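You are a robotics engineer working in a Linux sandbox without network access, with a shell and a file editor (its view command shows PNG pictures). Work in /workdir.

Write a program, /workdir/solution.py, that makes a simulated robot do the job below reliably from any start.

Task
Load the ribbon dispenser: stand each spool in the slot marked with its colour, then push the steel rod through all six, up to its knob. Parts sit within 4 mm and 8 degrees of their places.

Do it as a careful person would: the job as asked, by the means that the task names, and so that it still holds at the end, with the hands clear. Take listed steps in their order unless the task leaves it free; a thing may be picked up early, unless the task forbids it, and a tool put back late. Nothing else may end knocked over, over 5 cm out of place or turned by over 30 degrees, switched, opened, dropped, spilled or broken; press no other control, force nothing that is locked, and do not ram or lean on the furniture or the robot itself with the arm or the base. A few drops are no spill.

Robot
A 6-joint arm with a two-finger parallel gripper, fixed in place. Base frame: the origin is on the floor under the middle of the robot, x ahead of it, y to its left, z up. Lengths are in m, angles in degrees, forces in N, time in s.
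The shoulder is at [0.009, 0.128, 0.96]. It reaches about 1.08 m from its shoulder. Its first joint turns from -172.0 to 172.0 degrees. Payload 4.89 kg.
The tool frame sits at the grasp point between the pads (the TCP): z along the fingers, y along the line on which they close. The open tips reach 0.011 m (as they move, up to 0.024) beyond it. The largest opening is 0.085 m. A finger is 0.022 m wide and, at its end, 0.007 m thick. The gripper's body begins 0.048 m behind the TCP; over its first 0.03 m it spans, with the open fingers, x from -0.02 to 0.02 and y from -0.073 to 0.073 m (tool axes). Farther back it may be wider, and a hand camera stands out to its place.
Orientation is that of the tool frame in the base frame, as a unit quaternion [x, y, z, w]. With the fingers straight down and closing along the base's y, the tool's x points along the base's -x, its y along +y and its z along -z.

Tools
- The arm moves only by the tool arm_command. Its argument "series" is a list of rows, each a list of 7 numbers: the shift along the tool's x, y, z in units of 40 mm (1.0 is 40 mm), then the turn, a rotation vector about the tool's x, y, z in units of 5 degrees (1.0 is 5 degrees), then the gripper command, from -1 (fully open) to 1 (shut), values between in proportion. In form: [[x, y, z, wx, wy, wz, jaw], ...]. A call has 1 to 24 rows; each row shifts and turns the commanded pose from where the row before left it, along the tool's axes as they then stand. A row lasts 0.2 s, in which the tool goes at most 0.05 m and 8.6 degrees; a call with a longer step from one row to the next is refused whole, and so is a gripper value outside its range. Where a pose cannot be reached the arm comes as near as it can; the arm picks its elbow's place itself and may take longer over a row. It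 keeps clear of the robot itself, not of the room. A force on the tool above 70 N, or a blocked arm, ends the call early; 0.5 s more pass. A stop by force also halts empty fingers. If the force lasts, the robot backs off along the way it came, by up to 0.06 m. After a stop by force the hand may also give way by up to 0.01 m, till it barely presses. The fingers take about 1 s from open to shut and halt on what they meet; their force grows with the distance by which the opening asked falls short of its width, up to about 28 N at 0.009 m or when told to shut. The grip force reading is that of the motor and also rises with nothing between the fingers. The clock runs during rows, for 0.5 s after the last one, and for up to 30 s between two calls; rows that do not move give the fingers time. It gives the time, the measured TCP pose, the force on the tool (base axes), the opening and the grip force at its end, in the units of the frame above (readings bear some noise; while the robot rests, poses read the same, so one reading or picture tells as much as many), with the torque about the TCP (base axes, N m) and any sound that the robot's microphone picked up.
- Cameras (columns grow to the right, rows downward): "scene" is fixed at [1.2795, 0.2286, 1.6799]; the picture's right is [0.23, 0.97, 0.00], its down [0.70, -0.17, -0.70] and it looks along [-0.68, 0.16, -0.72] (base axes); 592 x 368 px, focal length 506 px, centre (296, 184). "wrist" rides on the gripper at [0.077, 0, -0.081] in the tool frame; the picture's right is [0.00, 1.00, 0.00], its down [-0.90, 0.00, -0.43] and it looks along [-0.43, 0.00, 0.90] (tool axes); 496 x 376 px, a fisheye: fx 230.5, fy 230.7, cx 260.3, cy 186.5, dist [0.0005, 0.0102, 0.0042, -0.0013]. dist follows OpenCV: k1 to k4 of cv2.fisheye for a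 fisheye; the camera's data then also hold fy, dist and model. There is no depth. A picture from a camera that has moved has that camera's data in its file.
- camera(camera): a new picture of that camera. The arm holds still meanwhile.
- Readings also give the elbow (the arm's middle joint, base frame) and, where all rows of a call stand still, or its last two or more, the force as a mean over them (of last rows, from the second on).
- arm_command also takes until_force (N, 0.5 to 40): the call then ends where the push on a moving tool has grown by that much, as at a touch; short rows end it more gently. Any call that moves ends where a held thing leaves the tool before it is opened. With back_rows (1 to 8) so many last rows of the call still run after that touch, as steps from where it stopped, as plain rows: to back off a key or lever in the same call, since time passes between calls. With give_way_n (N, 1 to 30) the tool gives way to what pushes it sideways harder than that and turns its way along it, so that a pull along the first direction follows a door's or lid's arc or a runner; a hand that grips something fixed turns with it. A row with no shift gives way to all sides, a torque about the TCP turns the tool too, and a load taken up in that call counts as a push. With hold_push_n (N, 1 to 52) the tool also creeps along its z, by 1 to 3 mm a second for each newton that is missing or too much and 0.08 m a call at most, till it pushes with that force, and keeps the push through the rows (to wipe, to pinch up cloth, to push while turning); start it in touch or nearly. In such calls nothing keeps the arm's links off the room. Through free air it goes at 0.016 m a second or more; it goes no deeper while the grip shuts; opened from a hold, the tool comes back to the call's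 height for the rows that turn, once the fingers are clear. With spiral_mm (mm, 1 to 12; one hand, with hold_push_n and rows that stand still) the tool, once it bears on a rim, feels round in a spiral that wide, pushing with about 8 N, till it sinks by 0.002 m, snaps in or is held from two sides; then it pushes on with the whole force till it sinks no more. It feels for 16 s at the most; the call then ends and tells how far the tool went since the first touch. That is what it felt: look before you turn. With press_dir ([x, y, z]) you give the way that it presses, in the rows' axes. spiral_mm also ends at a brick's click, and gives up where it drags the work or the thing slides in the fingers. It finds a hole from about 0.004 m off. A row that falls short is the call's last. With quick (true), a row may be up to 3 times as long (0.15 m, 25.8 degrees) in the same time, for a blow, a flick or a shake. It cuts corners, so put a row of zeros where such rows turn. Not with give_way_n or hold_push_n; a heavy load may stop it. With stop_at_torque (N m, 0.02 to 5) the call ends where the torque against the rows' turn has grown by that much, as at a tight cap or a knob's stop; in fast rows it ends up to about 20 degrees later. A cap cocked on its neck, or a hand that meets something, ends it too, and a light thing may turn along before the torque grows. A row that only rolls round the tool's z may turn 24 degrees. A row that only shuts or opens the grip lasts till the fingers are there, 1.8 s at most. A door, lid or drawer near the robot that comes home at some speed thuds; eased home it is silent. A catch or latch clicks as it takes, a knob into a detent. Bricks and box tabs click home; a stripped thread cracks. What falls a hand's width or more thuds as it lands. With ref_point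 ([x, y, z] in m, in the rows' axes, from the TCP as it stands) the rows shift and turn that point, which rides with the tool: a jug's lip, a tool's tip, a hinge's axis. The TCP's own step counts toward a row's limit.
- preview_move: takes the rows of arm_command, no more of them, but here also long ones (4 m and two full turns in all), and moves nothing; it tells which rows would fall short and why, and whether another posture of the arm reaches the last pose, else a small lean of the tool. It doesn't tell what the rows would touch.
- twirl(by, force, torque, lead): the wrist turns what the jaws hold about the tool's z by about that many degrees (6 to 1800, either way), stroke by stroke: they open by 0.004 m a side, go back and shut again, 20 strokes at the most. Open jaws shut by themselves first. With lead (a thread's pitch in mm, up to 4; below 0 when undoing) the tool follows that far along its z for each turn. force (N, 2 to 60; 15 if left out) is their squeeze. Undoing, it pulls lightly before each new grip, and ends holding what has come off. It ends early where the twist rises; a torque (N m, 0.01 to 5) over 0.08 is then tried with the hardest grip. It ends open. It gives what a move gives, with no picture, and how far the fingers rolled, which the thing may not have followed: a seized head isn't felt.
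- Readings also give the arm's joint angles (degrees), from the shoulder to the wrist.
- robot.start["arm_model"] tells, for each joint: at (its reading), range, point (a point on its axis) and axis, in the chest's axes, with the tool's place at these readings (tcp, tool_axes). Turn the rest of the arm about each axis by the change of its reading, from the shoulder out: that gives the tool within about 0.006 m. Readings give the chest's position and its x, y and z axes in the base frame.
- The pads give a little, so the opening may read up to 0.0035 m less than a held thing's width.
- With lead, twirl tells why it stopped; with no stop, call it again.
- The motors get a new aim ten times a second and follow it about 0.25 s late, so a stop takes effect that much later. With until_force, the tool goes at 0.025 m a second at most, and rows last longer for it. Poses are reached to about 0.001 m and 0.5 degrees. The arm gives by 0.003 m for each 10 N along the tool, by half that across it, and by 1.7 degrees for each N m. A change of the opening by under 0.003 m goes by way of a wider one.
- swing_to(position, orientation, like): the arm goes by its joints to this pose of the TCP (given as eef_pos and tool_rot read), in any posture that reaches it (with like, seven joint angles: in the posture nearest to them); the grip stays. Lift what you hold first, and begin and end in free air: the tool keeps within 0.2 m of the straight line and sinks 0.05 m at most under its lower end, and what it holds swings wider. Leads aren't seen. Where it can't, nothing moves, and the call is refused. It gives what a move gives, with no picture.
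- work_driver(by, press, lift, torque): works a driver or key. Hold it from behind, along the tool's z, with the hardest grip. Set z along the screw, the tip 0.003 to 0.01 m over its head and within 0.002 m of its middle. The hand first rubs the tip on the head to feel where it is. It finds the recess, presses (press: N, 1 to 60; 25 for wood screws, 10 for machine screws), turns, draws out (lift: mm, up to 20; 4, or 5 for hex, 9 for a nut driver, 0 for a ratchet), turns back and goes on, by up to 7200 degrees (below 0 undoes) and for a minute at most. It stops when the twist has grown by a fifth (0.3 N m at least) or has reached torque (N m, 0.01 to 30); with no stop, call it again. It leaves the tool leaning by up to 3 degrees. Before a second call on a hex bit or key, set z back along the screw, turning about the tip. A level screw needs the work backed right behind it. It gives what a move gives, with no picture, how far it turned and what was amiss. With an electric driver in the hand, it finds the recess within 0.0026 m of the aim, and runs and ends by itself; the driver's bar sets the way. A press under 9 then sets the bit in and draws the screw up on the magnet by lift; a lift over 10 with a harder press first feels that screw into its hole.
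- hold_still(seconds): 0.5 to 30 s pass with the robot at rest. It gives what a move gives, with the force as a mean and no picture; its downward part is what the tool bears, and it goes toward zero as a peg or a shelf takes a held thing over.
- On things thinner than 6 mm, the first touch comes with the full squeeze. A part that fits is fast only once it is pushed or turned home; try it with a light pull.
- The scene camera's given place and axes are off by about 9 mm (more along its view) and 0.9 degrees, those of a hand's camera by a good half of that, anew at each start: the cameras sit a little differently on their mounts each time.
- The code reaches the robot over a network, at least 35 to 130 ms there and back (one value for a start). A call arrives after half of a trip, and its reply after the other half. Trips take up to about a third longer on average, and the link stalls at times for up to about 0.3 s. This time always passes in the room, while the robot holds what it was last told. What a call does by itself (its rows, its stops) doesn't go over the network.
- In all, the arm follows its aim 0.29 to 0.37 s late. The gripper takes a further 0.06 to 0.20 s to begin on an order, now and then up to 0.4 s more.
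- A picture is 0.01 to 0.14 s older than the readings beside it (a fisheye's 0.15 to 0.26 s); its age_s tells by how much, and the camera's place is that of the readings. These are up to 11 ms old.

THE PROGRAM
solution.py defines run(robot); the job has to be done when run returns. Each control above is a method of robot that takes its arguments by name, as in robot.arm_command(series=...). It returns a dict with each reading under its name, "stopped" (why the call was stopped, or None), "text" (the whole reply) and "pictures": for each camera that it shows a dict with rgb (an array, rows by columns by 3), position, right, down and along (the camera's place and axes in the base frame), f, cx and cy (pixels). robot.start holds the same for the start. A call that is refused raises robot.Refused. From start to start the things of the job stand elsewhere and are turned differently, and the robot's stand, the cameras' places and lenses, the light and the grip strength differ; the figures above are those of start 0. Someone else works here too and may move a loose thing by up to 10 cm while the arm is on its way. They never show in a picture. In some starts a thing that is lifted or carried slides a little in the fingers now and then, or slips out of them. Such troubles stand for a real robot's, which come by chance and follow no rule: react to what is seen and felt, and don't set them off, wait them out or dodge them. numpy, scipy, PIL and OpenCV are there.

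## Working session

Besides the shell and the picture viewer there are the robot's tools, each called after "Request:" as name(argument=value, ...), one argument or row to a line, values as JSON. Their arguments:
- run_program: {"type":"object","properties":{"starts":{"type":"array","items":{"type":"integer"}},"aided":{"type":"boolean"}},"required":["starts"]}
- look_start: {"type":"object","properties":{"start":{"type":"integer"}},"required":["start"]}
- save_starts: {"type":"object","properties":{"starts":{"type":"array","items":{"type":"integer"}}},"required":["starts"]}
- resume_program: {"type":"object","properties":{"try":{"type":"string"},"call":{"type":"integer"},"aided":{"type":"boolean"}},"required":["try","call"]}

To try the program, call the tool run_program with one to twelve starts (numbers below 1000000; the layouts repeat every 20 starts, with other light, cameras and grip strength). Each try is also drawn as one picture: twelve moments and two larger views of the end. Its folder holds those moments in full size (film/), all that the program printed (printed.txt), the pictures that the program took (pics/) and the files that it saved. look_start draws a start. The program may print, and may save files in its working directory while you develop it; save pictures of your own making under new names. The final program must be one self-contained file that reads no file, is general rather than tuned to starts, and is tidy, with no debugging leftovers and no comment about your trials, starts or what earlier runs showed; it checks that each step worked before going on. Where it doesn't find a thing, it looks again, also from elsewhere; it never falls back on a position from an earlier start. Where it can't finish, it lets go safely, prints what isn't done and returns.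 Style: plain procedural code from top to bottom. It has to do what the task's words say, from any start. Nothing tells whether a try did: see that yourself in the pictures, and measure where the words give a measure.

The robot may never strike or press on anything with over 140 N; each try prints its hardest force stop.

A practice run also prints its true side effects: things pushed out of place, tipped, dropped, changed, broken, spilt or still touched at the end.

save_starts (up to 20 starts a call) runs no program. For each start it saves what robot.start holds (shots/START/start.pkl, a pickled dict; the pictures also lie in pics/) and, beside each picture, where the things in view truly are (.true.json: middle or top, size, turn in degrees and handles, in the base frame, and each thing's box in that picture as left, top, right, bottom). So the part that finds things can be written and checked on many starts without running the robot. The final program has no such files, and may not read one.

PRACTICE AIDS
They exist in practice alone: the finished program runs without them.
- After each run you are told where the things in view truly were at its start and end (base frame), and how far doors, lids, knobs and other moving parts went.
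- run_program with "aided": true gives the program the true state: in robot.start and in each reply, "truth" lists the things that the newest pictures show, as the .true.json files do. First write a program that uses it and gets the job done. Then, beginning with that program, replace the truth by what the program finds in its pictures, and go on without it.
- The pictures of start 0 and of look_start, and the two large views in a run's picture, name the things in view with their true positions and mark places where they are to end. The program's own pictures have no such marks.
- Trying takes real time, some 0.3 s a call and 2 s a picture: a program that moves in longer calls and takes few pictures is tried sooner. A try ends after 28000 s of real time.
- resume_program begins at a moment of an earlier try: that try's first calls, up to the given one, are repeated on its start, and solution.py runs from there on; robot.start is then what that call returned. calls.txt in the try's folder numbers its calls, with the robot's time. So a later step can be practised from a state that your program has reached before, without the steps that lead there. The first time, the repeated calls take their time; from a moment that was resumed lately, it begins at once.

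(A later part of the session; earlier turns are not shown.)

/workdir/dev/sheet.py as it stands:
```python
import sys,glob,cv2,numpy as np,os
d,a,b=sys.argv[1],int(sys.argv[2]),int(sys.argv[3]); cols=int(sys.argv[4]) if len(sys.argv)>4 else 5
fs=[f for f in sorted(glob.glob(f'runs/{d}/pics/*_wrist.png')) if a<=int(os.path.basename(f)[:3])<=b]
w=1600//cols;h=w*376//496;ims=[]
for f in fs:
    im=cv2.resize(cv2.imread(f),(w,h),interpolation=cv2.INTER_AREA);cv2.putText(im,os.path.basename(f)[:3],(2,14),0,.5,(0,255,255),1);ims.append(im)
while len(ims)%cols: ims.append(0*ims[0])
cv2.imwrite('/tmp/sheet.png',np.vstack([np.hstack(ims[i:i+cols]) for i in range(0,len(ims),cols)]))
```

View /workdir/runs/064_start800/film.png

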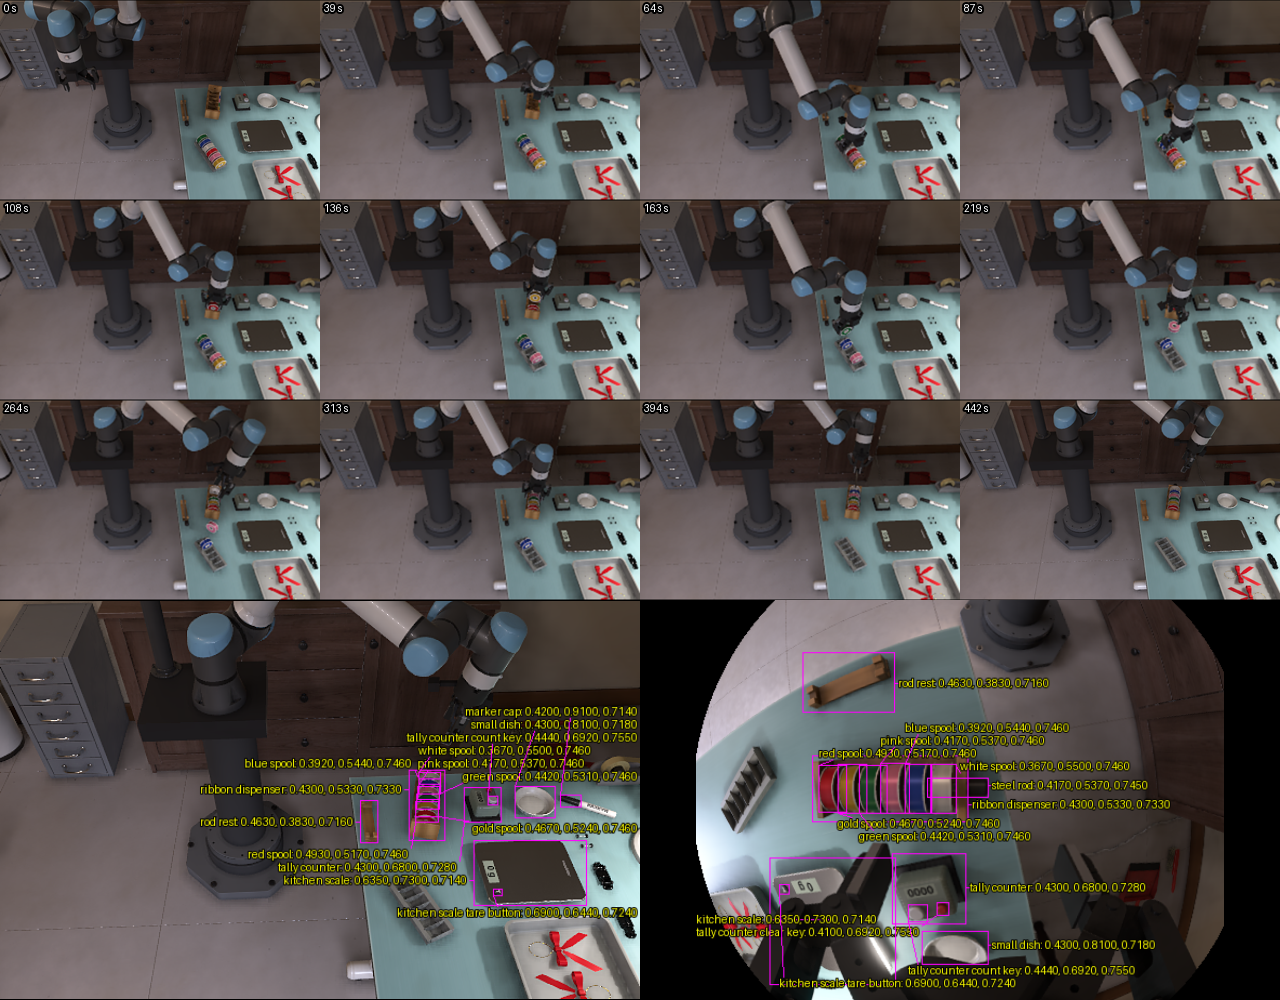

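Request:
run_program(
  starts=[810,811,812,813,814,815,816,817,818,819],
)

```text
start 810: the program ran to its end; ended at 394 s after 156 calls; force stops 0; side effects: none; picture: runs/065_start810/film.png
truly, at the start (base frame, m): ribbon dispenser middle [0.219, 0.538, 0.733], turned 35.0 degrees; red spool middle [0.487, 0.534, 0.736], turned -116.0 degrees; gold spool middle [0.534, 0.511, 0.736], turned -116.0 degrees; green spool middle [0.417, 0.568, 0.736], turned -116.0 degrees; pink spool middle [0.511, 0.522, 0.736], turned -116.0 degrees; blue spool middle [0.441, 0.557, 0.736], turned -116.0 degrees; white spool middle [0.464, 0.545, 0.736], turned -116.0 degrees; steel rod middle [0.243, 0.395, 0.725], turned -91.0 degrees; spool holder middle [0.475, 0.539, 0.714], turned -26.0 degrees; rod rest middle [0.242, 0.394, 0.716], turned -1.0 degrees; kitchen scale tare button middle [0.49, 0.644, 0.724], slid to -0.0 (shut 0.0, open 0.002); tally counter count key middle [0.244, 0.692, 0.755], slid to -0.0 (shut 0.0, open 0.005)
truly, at the end (base frame, m): ribbon dispenser middle [0.264, 0.501, 0.733], turned 21.0 degrees; red spool middle [0.204, 0.478, 0.746], turned -69.0 degrees; gold spool middle [0.227, 0.487, 0.746], turned -69.0 degrees; green spool middle [0.252, 0.496, 0.746], turned -69.0 degrees; pink spool middle [0.276, 0.506, 0.746], turned -69.0 degrees; blue spool middle [0.301, 0.516, 0.746], turned -69.0 degrees; white spool middle [0.325, 0.525, 0.746], turned -68.0 degrees; steel rod middle [0.277, 0.506, 0.745], turned -65.0 degrees; tally counter count key middle [0.244, 0.692, 0.755], slid to -0.0 (shut 0.0, open 0.005); spool holder middle [0.476, 0.539, 0.714], turned -26.0 degrees; tally counter clear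 key middle [0.21, 0.692, 0.755], slid to -0.0 (shut 0.0, open 0.005); tally counter middle [0.23, 0.68, 0.728], turned 180.0 degrees; kitchen scale tare button middle [0.49, 0.644, 0.724], slid to -0.0 (shut 0.0, open 0.002); rod rest middle [0.242, 0.395, 0.716], turned -1.0 degrees; kitchen scale middle [0.435, 0.73, 0.714], turned 0.0 degrees; small dish middle [0.23, 0.81, 0.718], turned 180.0 degrees
truly, parts that move: kitchen scale tare button slides from 0 (shut) to 2 (open) mm: -0 at the start, -0 to -0 on the way, -0 at the end; tally counter count key slides from 0 (shut) to 5 (open) mm: -0 at the start, -0 to -0 on the way, -0 at the end; tally counter clear key slides from 0 (shut) to 5 (open) mm: -0 at the start, -0 to -0 on the way, -0 at the end
Done: six spools stand in their slots and the rod is in up to its knob.

start 811: the program ran to its end; ended at 338 s after 133 calls; force stops 0; side effects: none; picture: runs/065_start811/film.png
truly, at the start (base frame, m): ribbon dispenser middle [0.319, 0.72, 0.733], turned 7.0 degrees; red spool middle [0.589, 0.603, 0.736], turned -115.0 degrees; gold spool middle [0.636, 0.582, 0.736], turned -115.0 degrees; green spool middle [0.518, 0.636, 0.736], turned -115.0 degrees; pink spool middle [0.613, 0.593, 0.736], turned -115.0 degrees; blue spool middle [0.542, 0.625, 0.736], turned -115.0 degrees; white spool middle [0.565, 0.614, 0.736], turned -115.0 degrees; steel rod middle [0.334, 0.617, 0.725], turned -73.0 degrees
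truly, at the end (base frame, m): ribbon dispenser middle [0.319, 0.72, 0.733], turned 7.0 degrees; red spool middle [0.253, 0.712, 0.746], turned -83.0 degrees; gold spool middle [0.279, 0.716, 0.746], turned -83.0 degrees; green spool middle [0.305, 0.719, 0.746], turned -83.0 degrees; pink spool middle [0.331, 0.721, 0.746], turned -83.0 degrees; blue spool middle [0.357, 0.725, 0.746], turned -83.0 degrees; white spool middle [0.384, 0.728, 0.746], turned -83.0 degrees; steel rod middle [0.332, 0.722, 0.745], turned 92.0 degrees; tally counter count key middle [0.344, 0.842, 0.755], slid to -0.0 (shut 0.0, open 0.005); tally counter clear key middle [0.31, 0.842, 0.755], slid to -0.0 (shut 0.0, open 0.005); tally counter middle [0.33, 0.83, 0.728], turned 180.0 degrees; rod rest middle [0.334, 0.616, 0.716], turned 17.0 degrees; kitchen scale tare button middle [0.59, 0.794, 0.724], slid to -0.0 (shut 0.0, open 0.002); kitchen scale middle [0.535, 0.88, 0.714], turned 0.0 degrees; spool holder middle [0.577, 0.608, 0.714], turned -24.0 degrees; small dish middle [0.33, 0.96, 0.718], turned 180.0 degrees
truly, parts that move: kitchen scale tare button slides from 0 (shut) to 2 (open) mm: -0 at the start, -0 to -0 on the way, -0 at the end; tally counter clear key slides from 0 (shut) to 5 (open) mm: -0 at the start, -0 to -0 on the way, -0 at the end; tally counter count key slides from 0 (shut) to 5 (open) mm: -0 at the start, -0 to -0 on the way, -0 at the end
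Done: six spools stand in their slots and the rod is in up to its knob.

start 812: the program ran to its end; ended at 352 s after 131 calls; force stops 0; side effects: none; picture: runs/065_start812/film.png
truly, at the start (base frame, m): ribbon dispenser middle [0.383, 0.547, 0.733], turned -5.0 degrees; red spool middle [0.646, 0.49, 0.736], turned -90.0 degrees; gold spool middle [0.698, 0.489, 0.736], turned -90.0 degrees; green spool middle [0.568, 0.49, 0.736], turned -90.0 degrees; pink spool middle [0.672, 0.49, 0.736], turned -90.0 degrees; blue spool middle [0.594, 0.49, 0.736], turned -90.0 degrees; white spool middle [0.62, 0.49, 0.736], turned -90.0 degrees; steel rod middle [0.429, 0.456, 0.725], turned -87.0 degrees; rod rest middle [0.428, 0.455, 0.716], turned 3.0 degrees; spool holder middle [0.633, 0.489, 0.714], turned 0.0 degrees; tally counter clear key middle [0.36, 0.742, 0.755], slid to -0.0 (shut 0.0, open 0.005); tally counter count key middle [0.394, 0.742, 0.755], slid to -0.0 (shut 0.0, open 0.005)
truly, at the end (base frame, m): ribbon dispenser middle [0.381, 0.547, 0.733], turned -5.0 degrees; red spool middle [0.317, 0.552, 0.746], turned 85.0 degrees; gold spool middle [0.343, 0.551, 0.746], turned -95.0 degrees; green spool middle [0.369, 0.549, 0.746], turned -95.0 degrees; pink spool middle [0.394, 0.546, 0.746], turned -95.0 degrees; blue spool middle [0.419, 0.544, 0.746], turned -95.0 degrees; white spool middle [0.445, 0.543, 0.746], turned -95.0 degrees; steel rod middle [0.395, 0.546, 0.745], turned -93.0 degrees; rod rest middle [0.428, 0.454, 0.716], turned 2.0 degrees; tally counter count key middle [0.394, 0.742, 0.755], slid to -0.0 (shut 0.0, open 0.005); spool holder middle [0.633, 0.493, 0.714], turned 0.0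 degrees; tally counter clear key middle [0.36, 0.742, 0.755], slid to -0.0 (shut 0.0, open 0.005); tally counter middle [0.38, 0.73, 0.728], turned 180.0 degrees; kitchen scale tare button middle [0.64, 0.694, 0.724], slid to -0.0 (shut 0.0, open 0.002); kitchen scale middle [0.585, 0.78, 0.714], turned 0.0 degrees; small dish middle [0.38, 0.86, 0.718], turned 180.0 degrees
truly, parts that move: tally counter clear key slides from 0 (shut) to 5 (open) mm: -0 at the start, -0 to -0 on the way, -0 at the end; tally counter count key slides from 0 (shut) to 5 (open) mm: -0 at the start, -0 to -0 on the way, -0 at the end; kitchen scale tare button slides from 0 (shut) to 2 (open) mm: -0 at the start, -0 to -0 on the way, -0 at the end
Done: six spools stand in their slots and the rod is in up to its knob.

start 813: the program ran to its end; ended at 385 s after 150 calls; force stops 0; side effects: none; picture: runs/065_start813/film.png
truly, at the start (base frame, m): ribbon dispenser middle [0.402, 0.482, 0.733], turned 28.0 degrees; red spool middle [0.689, 0.449, 0.736], turned -91.0 degrees; gold spool middle [0.741, 0.448, 0.736], turned -91.0 degrees; green spool middle [0.611, 0.45, 0.736], turned -91.0 degrees; pink spool middle [0.715, 0.449, 0.736], turned -91.0 degrees; blue spool middle [0.637, 0.449, 0.736], turned -91.0 degrees; white spool middle [0.663, 0.449, 0.736], turned -91.0 degrees; steel rod middle [0.384, 0.359, 0.725], turned -98.0 degrees; tally counter clear key middle [0.36, 0.642, 0.755], slid to -0.0 (shut 0.0, open 0.005); rod rest middle [0.383, 0.358, 0.716], turned -8.0 degrees
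truly, at the end (base frame, m): ribbon dispenser middle [0.407, 0.472, 0.733], turned 14.0 degrees; red spool middle [0.344, 0.456, 0.746], turned -75.0 degrees; gold spool middle [0.368, 0.463, 0.746], turned -76.0 degrees; green spool middle [0.394, 0.468, 0.746], turned -76.0 degrees; pink spool middle [0.42, 0.476, 0.746], turned -76.0 degrees; blue spool middle [0.445, 0.482, 0.746], turned -76.0 degrees; white spool middle [0.47, 0.488, 0.746], turned -76.0 degrees; steel rod middle [0.42, 0.475, 0.745], turned -73.0 degrees; tally counter count key middle [0.394, 0.642, 0.755], slid to -0.0 (shut 0.0, open 0.005); tally counter clear key middle [0.36, 0.642, 0.755], slid to -0.0 (shut 0.0, open 0.005); tally counter middle [0.38, 0.63, 0.728], turned 180.0 degrees; kitchen scale tare button middle [0.64, 0.594, 0.724], slid to -0.0 (shut 0.0, open 0.002); kitchen scale middle [0.585, 0.68, 0.714], turned 0.0 degrees; rod rest middle [0.383, 0.358, 0.716], turned -8.0 degrees; spool holder middle [0.676, 0.449, 0.714], turned 0.0 degrees; small dish middle [0.38, 0.76, 0.718], turned 180.0 degrees
truly, parts that move: tally counter clear key slides from 0 (shut) to 5 (open) mm: -0 at the start, -0 to -0 on the way, -0 at the end; tally counter count key slides from 0 (shut) to 5 (open) mm: -0 at the start, -0 to -0 on the way, -0 at the end; kitchen scale tare button slides from 0 (shut) to 2 (open) mm: -0 at the start, -0 to -0 on the way, -0 at the end
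Done: six spools stand in their slots and the rod is in up to its knob.

start 814: the program ran to its end; ended at 325 s after 131 calls; force stops 0; side effects: none; picture: runs/065_start814/film.png
truly, at the start (base frame, m): ribbon dispenser middle [0.301, 0.452, 0.733], turned -8.0 degrees; red spool middle [0.526, 0.431, 0.736], turned -119.0 degrees; gold spool middle [0.572, 0.406, 0.736], turned -119.0 degrees; green spool middle [0.457, 0.468, 0.736], turned -119.0 degrees; pink spool middle [0.549, 0.418, 0.736], turned -119.0 degrees; blue spool middle [0.48, 0.456, 0.736], turned -119.0 degrees; white spool middle [0.503, 0.443, 0.736], turned -119.0 degrees; steel rod middle [0.271, 0.355, 0.725], turned -99.0 degrees; spool holder middle [0.514, 0.436, 0.714], turned -29.0 degrees; rod rest middle [0.27, 0.354, 0.716], turned -9.0 degrees
truly, at the end (base frame, m): ribbon dispenser middle [0.299, 0.452, 0.733], turned -8.0 degrees; red spool middle [0.234, 0.462, 0.746], turned -98.0 degrees; gold spool middle [0.261, 0.457, 0.746], turned 83.0 degrees; green spool middle [0.286, 0.453, 0.746], turned 82.0 degrees; pink spool middle [0.312, 0.451, 0.746], turned -97.0 degrees; blue spool middle [0.337, 0.448, 0.746], turned -97.0 degrees; white spool middle [0.363, 0.444, 0.746], turned -98.0 degrees; steel rod middle [0.312, 0.45, 0.745], turned -95.0 degrees; spool holder middle [0.516, 0.439, 0.714], turned -28.0 degrees; rod rest middle [0.27, 0.354, 0.716], turned -9.0 degrees; tally counter count key middle [0.294, 0.642, 0.755], slid to -0.0 (shut 0.0, open 0.005); kitchen scale tare button middle [0.54, 0.594, 0.724], slid to -0.0 (shut 0.0, open 0.002); tally counter middle [0.28, 0.63, 0.728], turned 180.0 degrees;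 kitchen scale middle [0.485, 0.68, 0.714], turned 0.0 degrees; small dish middle [0.28, 0.76, 0.718], turned 180.0 degrees; gold elastic cord middle [0.674, 0.652, 0.71]
truly, parts that move: kitchen scale tare button slides from 0 (shut) to 2 (open) mm: -0 at the start, -0 to -0 on the way, -0 at the end; tally counter count key slides from 0 (shut) to 5 (open) mm: -0 at the start, -0 to -0 on the way, -0 at the end; tally counter clear key slides from 0 (shut) to 5 (open) mm: -0 at the start, -0 to -0 on the way, -0 at the end
Done: six spools stand in their slots and the rod is in up to its knob.

start 815: the program ran to its end; ended at 349 s after 131 calls; force stops 0; side effects: none; picture: runs/065_start815/film.png
truly, at the start (base frame, m): ribbon dispenser middle [0.337, 0.536, 0.733], turned 6.0 degrees; red spool middle [0.574, 0.426, 0.736], turned -90.0 degrees; gold spool middle [0.626, 0.425, 0.736], turned -90.0 degrees; green spool middle [0.496, 0.426, 0.736], turned -90.0 degrees; pink spool middle [0.6, 0.425, 0.736], turned -90.0 degrees; blue spool middle [0.522, 0.426, 0.736], turned -90.0 degrees; white spool middle [0.548, 0.426, 0.736], turned -90.0 degrees; steel rod middle [0.324, 0.396, 0.725], turned -87.0 degrees; tally counter clear key middle [0.31, 0.692, 0.755], slid to -0.0 (shut 0.0, open 0.005); tally counter count key middle [0.344, 0.692, 0.755], slid to -0.0 (shut 0.0, open 0.005); tally counter middle [0.33, 0.68, 0.728], turned 180.0 degrees; rod rest middle [0.324, 0.395, 0.716], turned 3.0 degrees
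truly, at the end (base frame, m): ribbon dispenser middle [0.336, 0.536, 0.733], turned 7.0 degrees; red spool middle [0.271, 0.529, 0.746], turned -84.0 degrees; gold spool middle [0.297, 0.532, 0.746], turned -83.0 degrees; green spool middle [0.323, 0.535, 0.746], turned -84.0 degrees; pink spool middle [0.348, 0.537, 0.746], turned -83.0 degrees; blue spool middle [0.374, 0.541, 0.746], turned -84.0 degrees; white spool middle [0.4, 0.544, 0.746], turned -83.0 degrees; steel rod middle [0.349, 0.537, 0.745], turned -82.0 degrees; tally counter count key middle [0.344, 0.692, 0.755], slid to -0.0 (shut 0.0, open 0.005); tally counter clear key middle [0.31, 0.692, 0.755], slid to -0.0 (shut 0.0, open 0.005); tally counter middle [0.33, 0.68, 0.728], turned 180.0 degrees; kitchen scale tare button middle [0.59, 0.644, 0.724], slid to -0.0 (shut 0.0, open 0.002); kitchen scale middle [0.535, 0.73, 0.714], turned 0.0 degrees; spool holder middle [0.561, 0.425, 0.714], turned 0.0 degrees; rod rest middle [0.324, 0.395, 0.716], turned 3.0 degrees; small dish middle [0.33, 0.81, 0.718], turned 180.0 degrees
truly, parts that move: tally counter clear key slides from 0 (shut) to 5 (open) mm: -0 at the start, -0 to -0 on the way, -0 at the end; tally counter count key slides from 0 (shut) to 5 (open) mm: -0 at the start, -0 to -0 on the way, -0 at the end; kitchen scale tare button slides from 0 (shut) to 2 (open) mm: -0 at the start, -0 to -0 on the way, -0 at the end
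Done: six spools stand in their slots and the rod is in up to its knob.

start 816: the program ran to its end; ended at 336 s after 131 calls; force stops 0; side effects: none; picture: runs/065_start816/film.png
truly, at the start (base frame, m): ribbon dispenser middle [0.286, 0.637, 0.733], turned -15.0 degrees; red spool middle [0.572, 0.56, 0.736], turned -116.0 degrees; gold spool middle [0.619, 0.537, 0.736], turned -116.0 degrees; green spool middle [0.502, 0.594, 0.736], turned -116.0 degrees; pink spool middle [0.596, 0.548, 0.736], turned -116.0 degrees; blue spool middle [0.526, 0.583, 0.736], turned -116.0 degrees; white spool middle [0.549, 0.571, 0.736], turned -116.0 degrees; steel rod middle [0.346, 0.522, 0.725], turned -103.0 degrees
truly, at the end (base frame, m): ribbon dispenser middle [0.285, 0.637, 0.733], turned -15.0 degrees; red spool middle [0.221, 0.655, 0.746], turned -105.0 degrees; gold spool middle [0.246, 0.648, 0.746], turned -105.0 degrees; green spool middle [0.272, 0.64, 0.746], turned 75.0 degrees; pink spool middle [0.296, 0.633, 0.746], turned 75.0 degrees; blue spool middle [0.322, 0.628, 0.746], turned -105.0 degrees; white spool middle [0.347, 0.621, 0.746], turned -105.0 degrees; steel rod middle [0.297, 0.633, 0.745], turned -104.0 degrees; rod rest middle [0.345, 0.521, 0.716], turned -13.0 degrees; tally counter count key middle [0.294, 0.792, 0.755], slid to -0.0 (shut 0.0, open 0.005); tally counter clear key middle [0.26, 0.792, 0.755], slid to -0.0 (shut 0.0, open 0.005); tally counter middle [0.28, 0.78, 0.728], turned 180.0 degrees; kitchen scale tare button middle [0.54, 0.744, 0.724], slid to -0.0 (shut 0.0, open 0.002); spool holder middle [0.562, 0.568, 0.714], turned -26.0 degrees; kitchen scale middle [0.485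, 0.83, 0.714], turned 0.0 degrees; small dish middle [0.28, 0.91, 0.718], turned 180.0 degrees
truly, parts that move: kitchen scale tare button slides from 0 (shut) to 2 (open) mm: -0 at the start, -0 to -0 on the way, -0 at the end; tally counter count key slides from 0 (shut) to 5 (open) mm: -0 at the start, -0 to -0 on the way, -0 at the end; tally counter clear key slides from 0 (shut) to 5 (open) mm: -0 at the start, -0 to -0 on the way, -0 at the end
Done: six spools stand in their slots and the rod is in up to its knob.

start 817: the program ran to its end; ended at 342 s after 131 calls; force stops 0; side effects: none; picture: runs/065_start817/film.png
truly, at the start (base frame, m): ribbon dispenser middle [0.318, 0.535, 0.733], turned 9.0 degrees; red spool middle [0.544, 0.51, 0.736], turned -117.0 degrees; gold spool middle [0.59, 0.487, 0.736], turned -117.0 degrees; green spool middle [0.474, 0.545, 0.736], turned -117.0 degrees; pink spool middle [0.567, 0.498, 0.736], turned -117.0 degrees; blue spool middle [0.497, 0.533, 0.736], turned -117.0 degrees; white spool middle [0.52, 0.522, 0.736], turned -117.0 degrees; steel rod middle [0.366, 0.403, 0.725], turned -97.0 degrees; tally counter clear key middle [0.26, 0.692, 0.755], slid to -0.0 (shut 0.0, open 0.005); tally counter count key middle [0.294, 0.692, 0.755], slid to -0.0 (shut 0.0, open 0.005); tally counter middle [0.28, 0.68, 0.728], turned 180.0 degrees
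truly, at the end (base frame, m): ribbon dispenser middle [0.318, 0.536, 0.733], turned 9.0 degrees; red spool middle [0.254, 0.526, 0.746], turned -81.0 degrees; gold spool middle [0.279, 0.53, 0.746], turned -81.0 degrees; green spool middle [0.305, 0.534, 0.746], turned -81.0 degrees; pink spool middle [0.33, 0.538, 0.746], turned -81.0 degrees; blue spool middle [0.356, 0.542, 0.746], turned -81.0 degrees; white spool middle [0.383, 0.546, 0.746], turned -81.0 degrees; steel rod middle [0.331, 0.537, 0.745], turned -78.0 degrees; tally counter count key middle [0.294, 0.692, 0.755], slid to -0.0 (shut 0.0, open 0.005); spool holder middle [0.532, 0.516, 0.714], turned -27.0 degrees; kitchen scale tare button middle [0.54, 0.644, 0.724], slid to -0.0 (shut 0.0, open 0.002); tally counter clear key middle [0.26, 0.692, 0.755], slid to -0.0 (shut 0.0, open 0.005); tally counter middle [0.28, 0.68, 0.728], turned 180.0 degrees; rod rest middle [0.364, 0.402, 0.716], turned -7.0 degrees; kitchen scale middle [0.485, 0.73, 0.714], turned 0.0 degrees; small dish middle [0.28, 0.81, 0.718], turned 180.0 degrees
truly, parts that move: tally counter clear key slides from 0 (shut) to 5 (open) mm: -0 at the start, -0 to -0 on the way, -0 at the end; tally counter count key slides from 0 (shut) to 5 (open) mm: -0 at the start, -0 to -0 on the way, -0 at the end; kitchen scale tare button slides from 0 (shut) to 2 (open) mm: -0 at the start, -0 to -0 on the way, -0 at the end
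Done: six spools stand in their slots and the rod is in up to its knob.

start 818: the program ran to its end; ended at 331 s after 131 calls; force stops 0; side effects: none; picture: runs/065_start818/film.png
truly, at the start (base frame, m): ribbon dispenser middle [0.309, 0.487, 0.733], turned 13.0 degrees; red spool middle [0.533, 0.484, 0.736], turned -105.0 degrees; gold spool middle [0.583, 0.471, 0.736], turned -105.0 degrees; green spool middle [0.457, 0.505, 0.736], turned -105.0 degrees; pink spool middle [0.558, 0.478, 0.736], turned -105.0 degrees; blue spool middle [0.482, 0.498, 0.736], turned -105.0 degrees; white spool middle [0.507, 0.491, 0.736], turned -105.0 degrees; steel rod middle [0.379, 0.393, 0.725], turned -92.0 degrees; rod rest middle [0.378, 0.393, 0.716], turned -2.0 degrees; spool holder middle [0.52, 0.487, 0.714], turned -15.0 degrees; kitchen scale tare button middle [0.54, 0.594, 0.724], slid to -0.0 (shut 0.0, open 0.002); tally counter count key middle [0.294, 0.642, 0.755], slid to -0.0 (shut 0.0, open 0.005); tally counter clear key middle [0.26, 0.642, 0.755], slid to -0.0 (shut 0.0, open 0.005); tally counter middle [0.28, 0.63, 0.728], turned 180.0 degrees; kitchen scale middle [0.485, 0.68, 0.714], turned 0.0 degrees
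truly, at the end (base frame, m): ribbon dispenser middle [0.307, 0.488, 0.733], turned 13.0 degrees; red spool middle [0.243, 0.473, 0.746], turned -77.0 degrees; gold spool middle [0.268, 0.479, 0.746], turned -77.0 degrees; green spool middle [0.295, 0.486, 0.746], turned -77.0 degrees; pink spool middle [0.319, 0.491, 0.746], turned -78.0 degrees; blue spool middle [0.344, 0.497, 0.746], turned -77.0 degrees; white spool middle [0.37, 0.503, 0.746], turned -77.0 degrees; steel rod middle [0.32, 0.491, 0.745], turned -73.0 degrees; tally counter count key middle [0.294, 0.642, 0.755], slid to -0.0 (shut 0.0, open 0.005); tally counter clear key middle [0.26, 0.642, 0.755], slid to -0.0 (shut 0.0, open 0.005); spool holder middle [0.52, 0.488, 0.714], turned -15.0 degrees; tally counter middle [0.28, 0.63, 0.728], turned 180.0 degrees; rod rest middle [0.378, 0.393, 0.716], turned -2.0 degrees; kitchen scale tare button middle [0.54, 0.594, 0.724], slid to -0.0 (shut 0.0, open 0.002); kitchen scale middle [0.485, 0.68, 0.714], turned 0.0 degrees; small dish middle [0.28, 0.76, 0.718], turned 180.0 degrees
truly, parts that move: kitchen scale tare button slides from 0 (shut) to 2 (open) mm: -0 at the start, -0 to -0 on the way, -0 at the end; tally counter count key slides from 0 (shut) to 5 (open) mm: -0 at the start, -0 to -0 on the way, -0 at the end; tally counter clear key slides from 0 (shut) to 5 (open) mm: -0 at the start, -0 to -0 on the way, -0 at the end
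Done: six spools stand in their slots and the rod is in up to its knob.

start 819: the program ran to its end; ended at 335 s after 132 calls; force stops 0; side effects: none; picture: runs/065_start819/film.png
truly, at the start (base frame, m): ribbon dispenser middle [0.397, 0.584, 0.733], turned 179.0 degrees; red spool middle [0.636, 0.571, 0.736], turned -68.0 degrees; gold spool middle [0.684, 0.591, 0.736], turned -68.0 degrees; green spool middle [0.563, 0.542, 0.736], turned -68.0 degrees; pink spool middle [0.66, 0.581, 0.736], turned -68.0 degrees; blue spool middle [0.588, 0.552, 0.736], turned -68.0 degrees; white spool middle [0.612, 0.562, 0.736], turned -68.0 degrees; steel rod middle [0.397, 0.476, 0.725], turned -92.0 degrees
truly, at the end (base frame, m): ribbon dispenser middle [0.398, 0.584, 0.733], turned 179.0 degrees; red spool middle [0.463, 0.583, 0.746], turned -90.0 degrees; gold spool middle [0.437, 0.583, 0.746], turned -91.0 degrees; green spool middle [0.411, 0.584, 0.746], turned -91.0 degrees; pink spool middle [0.385, 0.585, 0.746], turned -91.0 degrees; blue spool middle [0.359, 0.585, 0.746], turned -91.0 degrees; white spool middle [0.333, 0.585, 0.746], turned -91.0 degrees; steel rod middle [0.385, 0.584, 0.745], turned 91.0 degrees; tally counter clear key middle [0.31, 0.742, 0.755], slid to -0.0 (shut 0.0, open 0.005); tally counter count key middle [0.344, 0.742, 0.755], slid to -0.0 (shut 0.0, open 0.005); tally counter middle [0.33, 0.73, 0.728], turned 180.0 degrees; rod rest middle [0.396, 0.475, 0.716], turned -1.0 degrees; small dish middle [0.33, 0.86, 0.718], turned 180.0 degrees; kitchen scale middle [0.535, 0.78, 0.714], turned 0.0 degrees; kitchen scale tare button middle [0.59, 0.694, 0.724], slid to -0.0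 (shut 0.0, open 0.002); spool holder middle [0.624, 0.567, 0.714], turned 22.0 degrees
truly, parts that move: kitchen scale tare button slides from 0 (shut) to 2 (open) mm: -0 at the start, -0 to -0 on the way, -0 at the end; tally counter count key slides from 0 (shut) to 5 (open) mm: -0 at the start, -0 to -0 on the way, -0 at the end; tally counter clear key slides from 0 (shut) to 5 (open) mm: -0 at the start, -0 to -0 on the way, -0 at the end
Done: six spools stand in their slots and the rod is in up to its knob.
```

View /workdir/runs/065_start810/film.png

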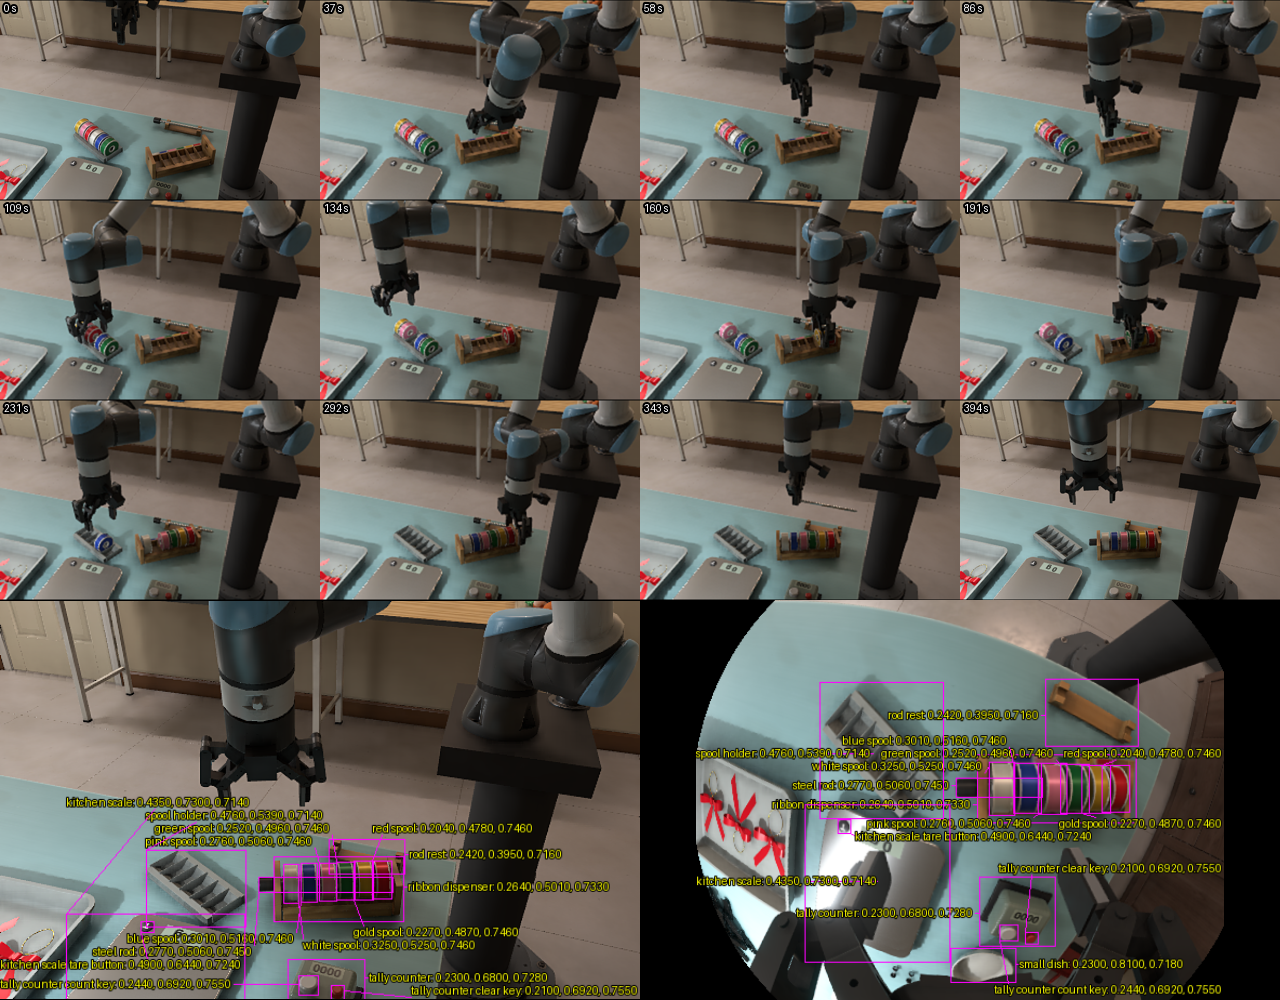

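View /workdir/runs/064_start804/film.png

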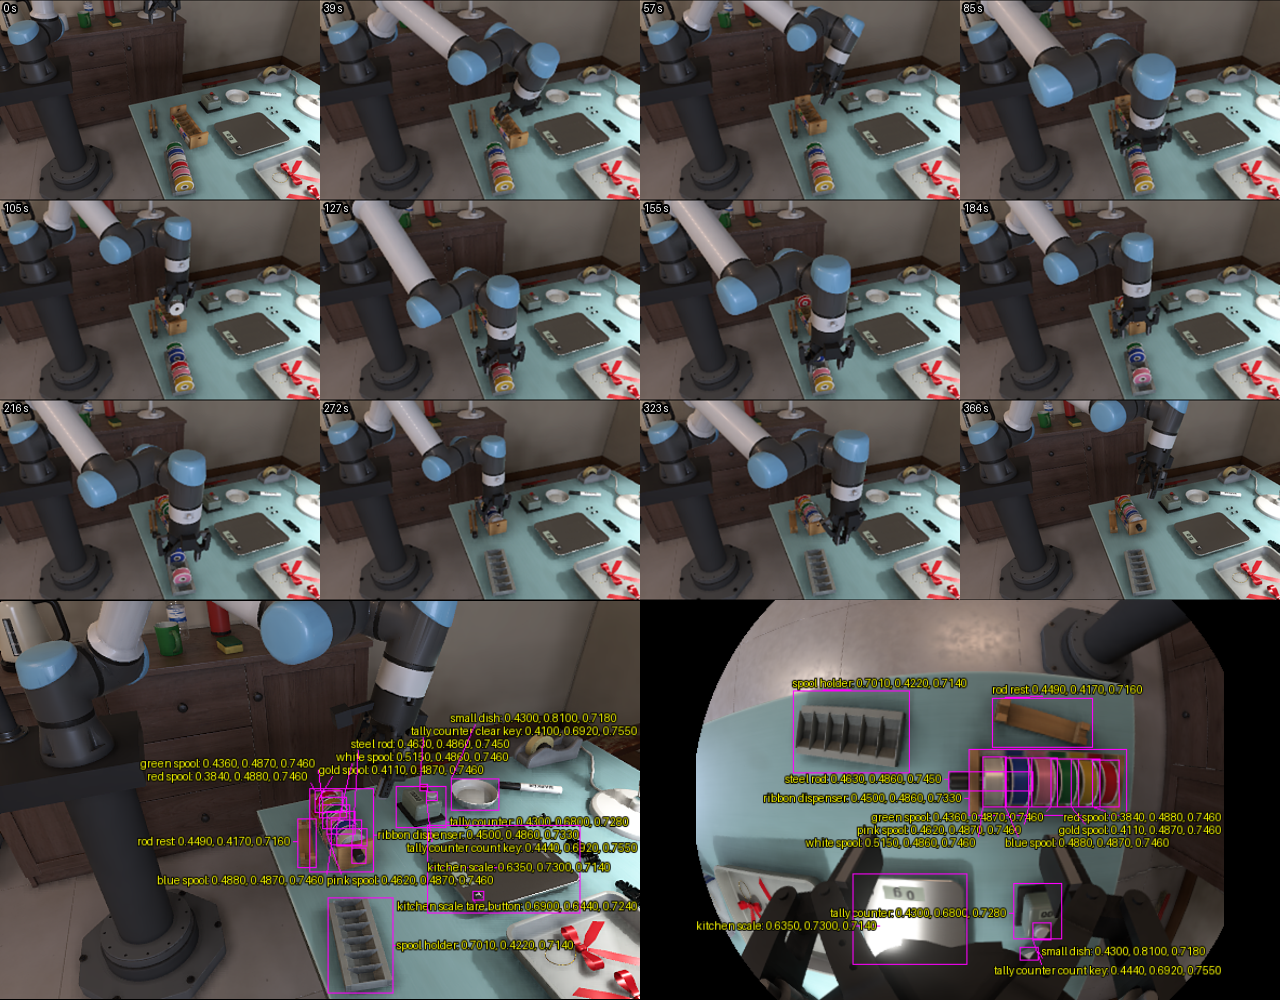

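View /workdir/runs/064_start808/film.png

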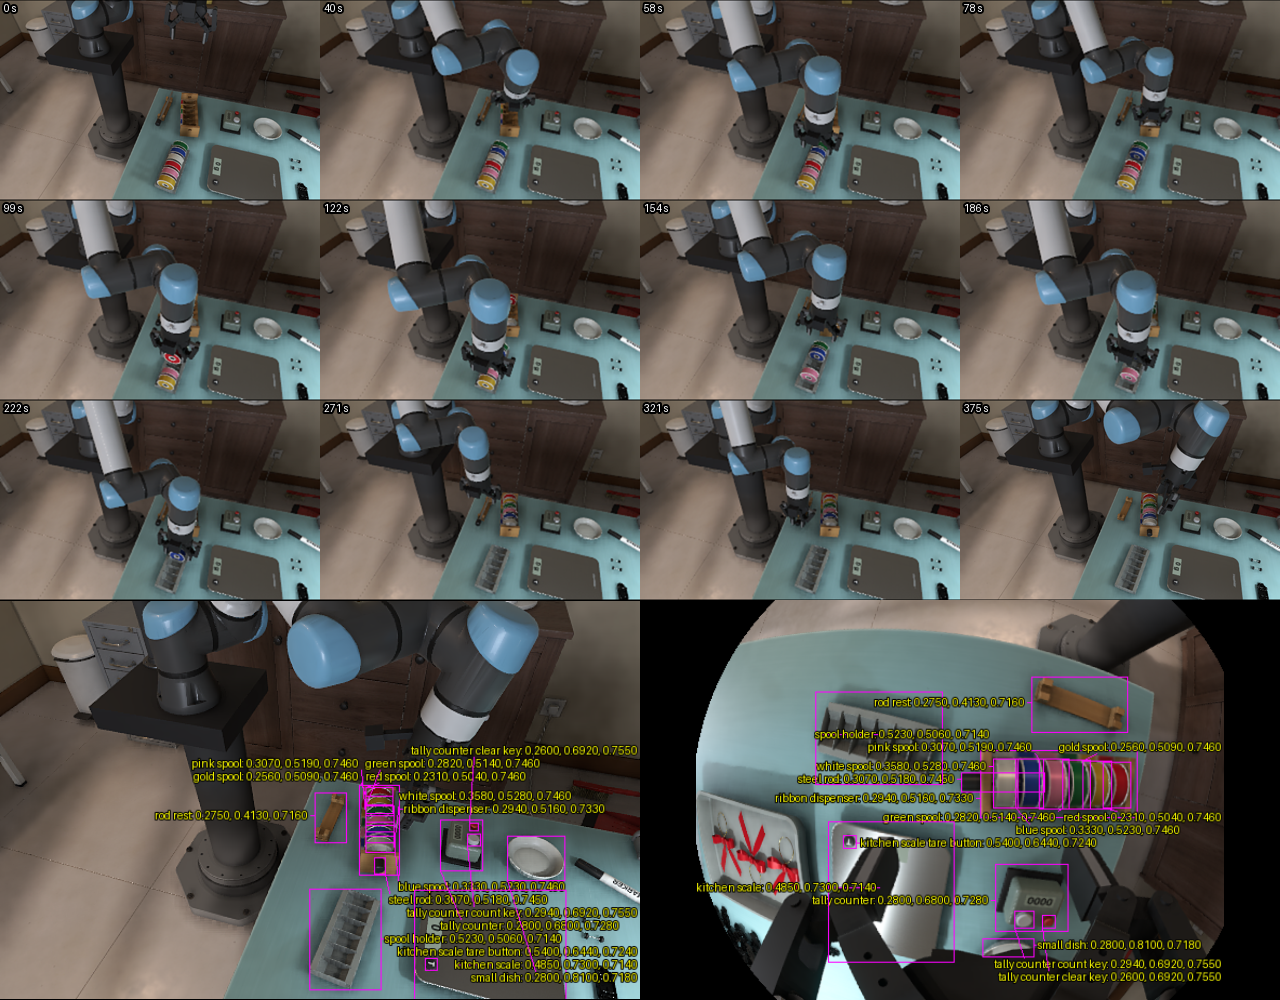

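```bash
cd /workdir && python dev/sheet.py 064_start808 105 142 6 && cp /tmp/sheet.png /tmp/s808.png; python dev/sheet.py 064_start804 0 50 6 && cp /tmp/sheet.png /tmp/s804.png; python dev/sheet.py 065_start810 0 24 6 && cp /tmp/sheet.png /tmp/s810.png; ls runs/064_start808/pics | grep png | tr '\n' ' '; echo; sed -n 105,142p runs/064_start808/calls.txt | cut -c1-200
```

```text
000_scene.png 000_wrist.png 002_wrist.png 005_wrist.png 007_wrist.png 010_wrist.png 012_wrist.png 015_wrist.png 017_wrist.png 020_wrist.png 023_wrist.png 025_wrist.png 034_wrist.png 040_wrist.png 043_wrist.png 051_wrist.png 058_wrist.png 060_wrist.png 069_wrist.png 075_wrist.png 077_wrist.png 085_wrist.png 091_wrist.png 093_wrist.png 101_wrist.png 107_wrist.png 109_wrist.png 116_wrist.png 122_wrist.png 124_wrist.png 127_wrist.png 129_wrist.png 131_wrist.png 133_wrist.png 136_wrist.png 144_wrist.png 147_wrist.png 149_wrist.png 156_wrist.png 173_wrist.png 
105 266.4 s arm_command
106 266.5 s camera
107 271.0 s arm_command
108 271.0 s camera
109 274.1 s arm_command
110 279.1 s arm_command
111 280.4 s arm_command
112 282.6 s arm_command
113 284.8 s arm_command
114 289.1 s arm_command
115 289.2 s camera
116 304.6 s arm_command
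117 304.7 s camera
118 309.5 s arm_command
119 309.6 s camera
120 316.2 s arm_command
121 321.2 s arm_command
122 322.5 s arm_command
123 325.7 s arm_command
124 328.4 s arm_command
125 328.5 s camera
126 332.1 s arm_command
127 336.6 s arm_command
128 338.8 s arm_command
129 341.3 s arm_command
130 344.4 s arm_command
131 348.4 s arm_command
132 349.1 s arm_command
133 350.4 s arm_command
134 356.0 s arm_command
135 360.5 s arm_command
136 361.9 s arm_command
137 364.2 s arm_command
138 366.4 s arm_command
139 370.7 s arm_command
140 370.8 s camera
141 372.5 s arm_command
142 374.9 s arm_command
```

```bash
cd /workdir && python dev/sheet.py 064_start808 131 175 4 && cp /tmp/sheet.png /tmp/s808.png; python dev/sheet.py 064_start804 0 56 6 && cp /tmp/sheet.png /tmp/s804.png; python dev/sheet.py 064_start800 88 145 5 && cp /tmp/sheet.png /tmp/s800.png
```

```text
(no output)
```

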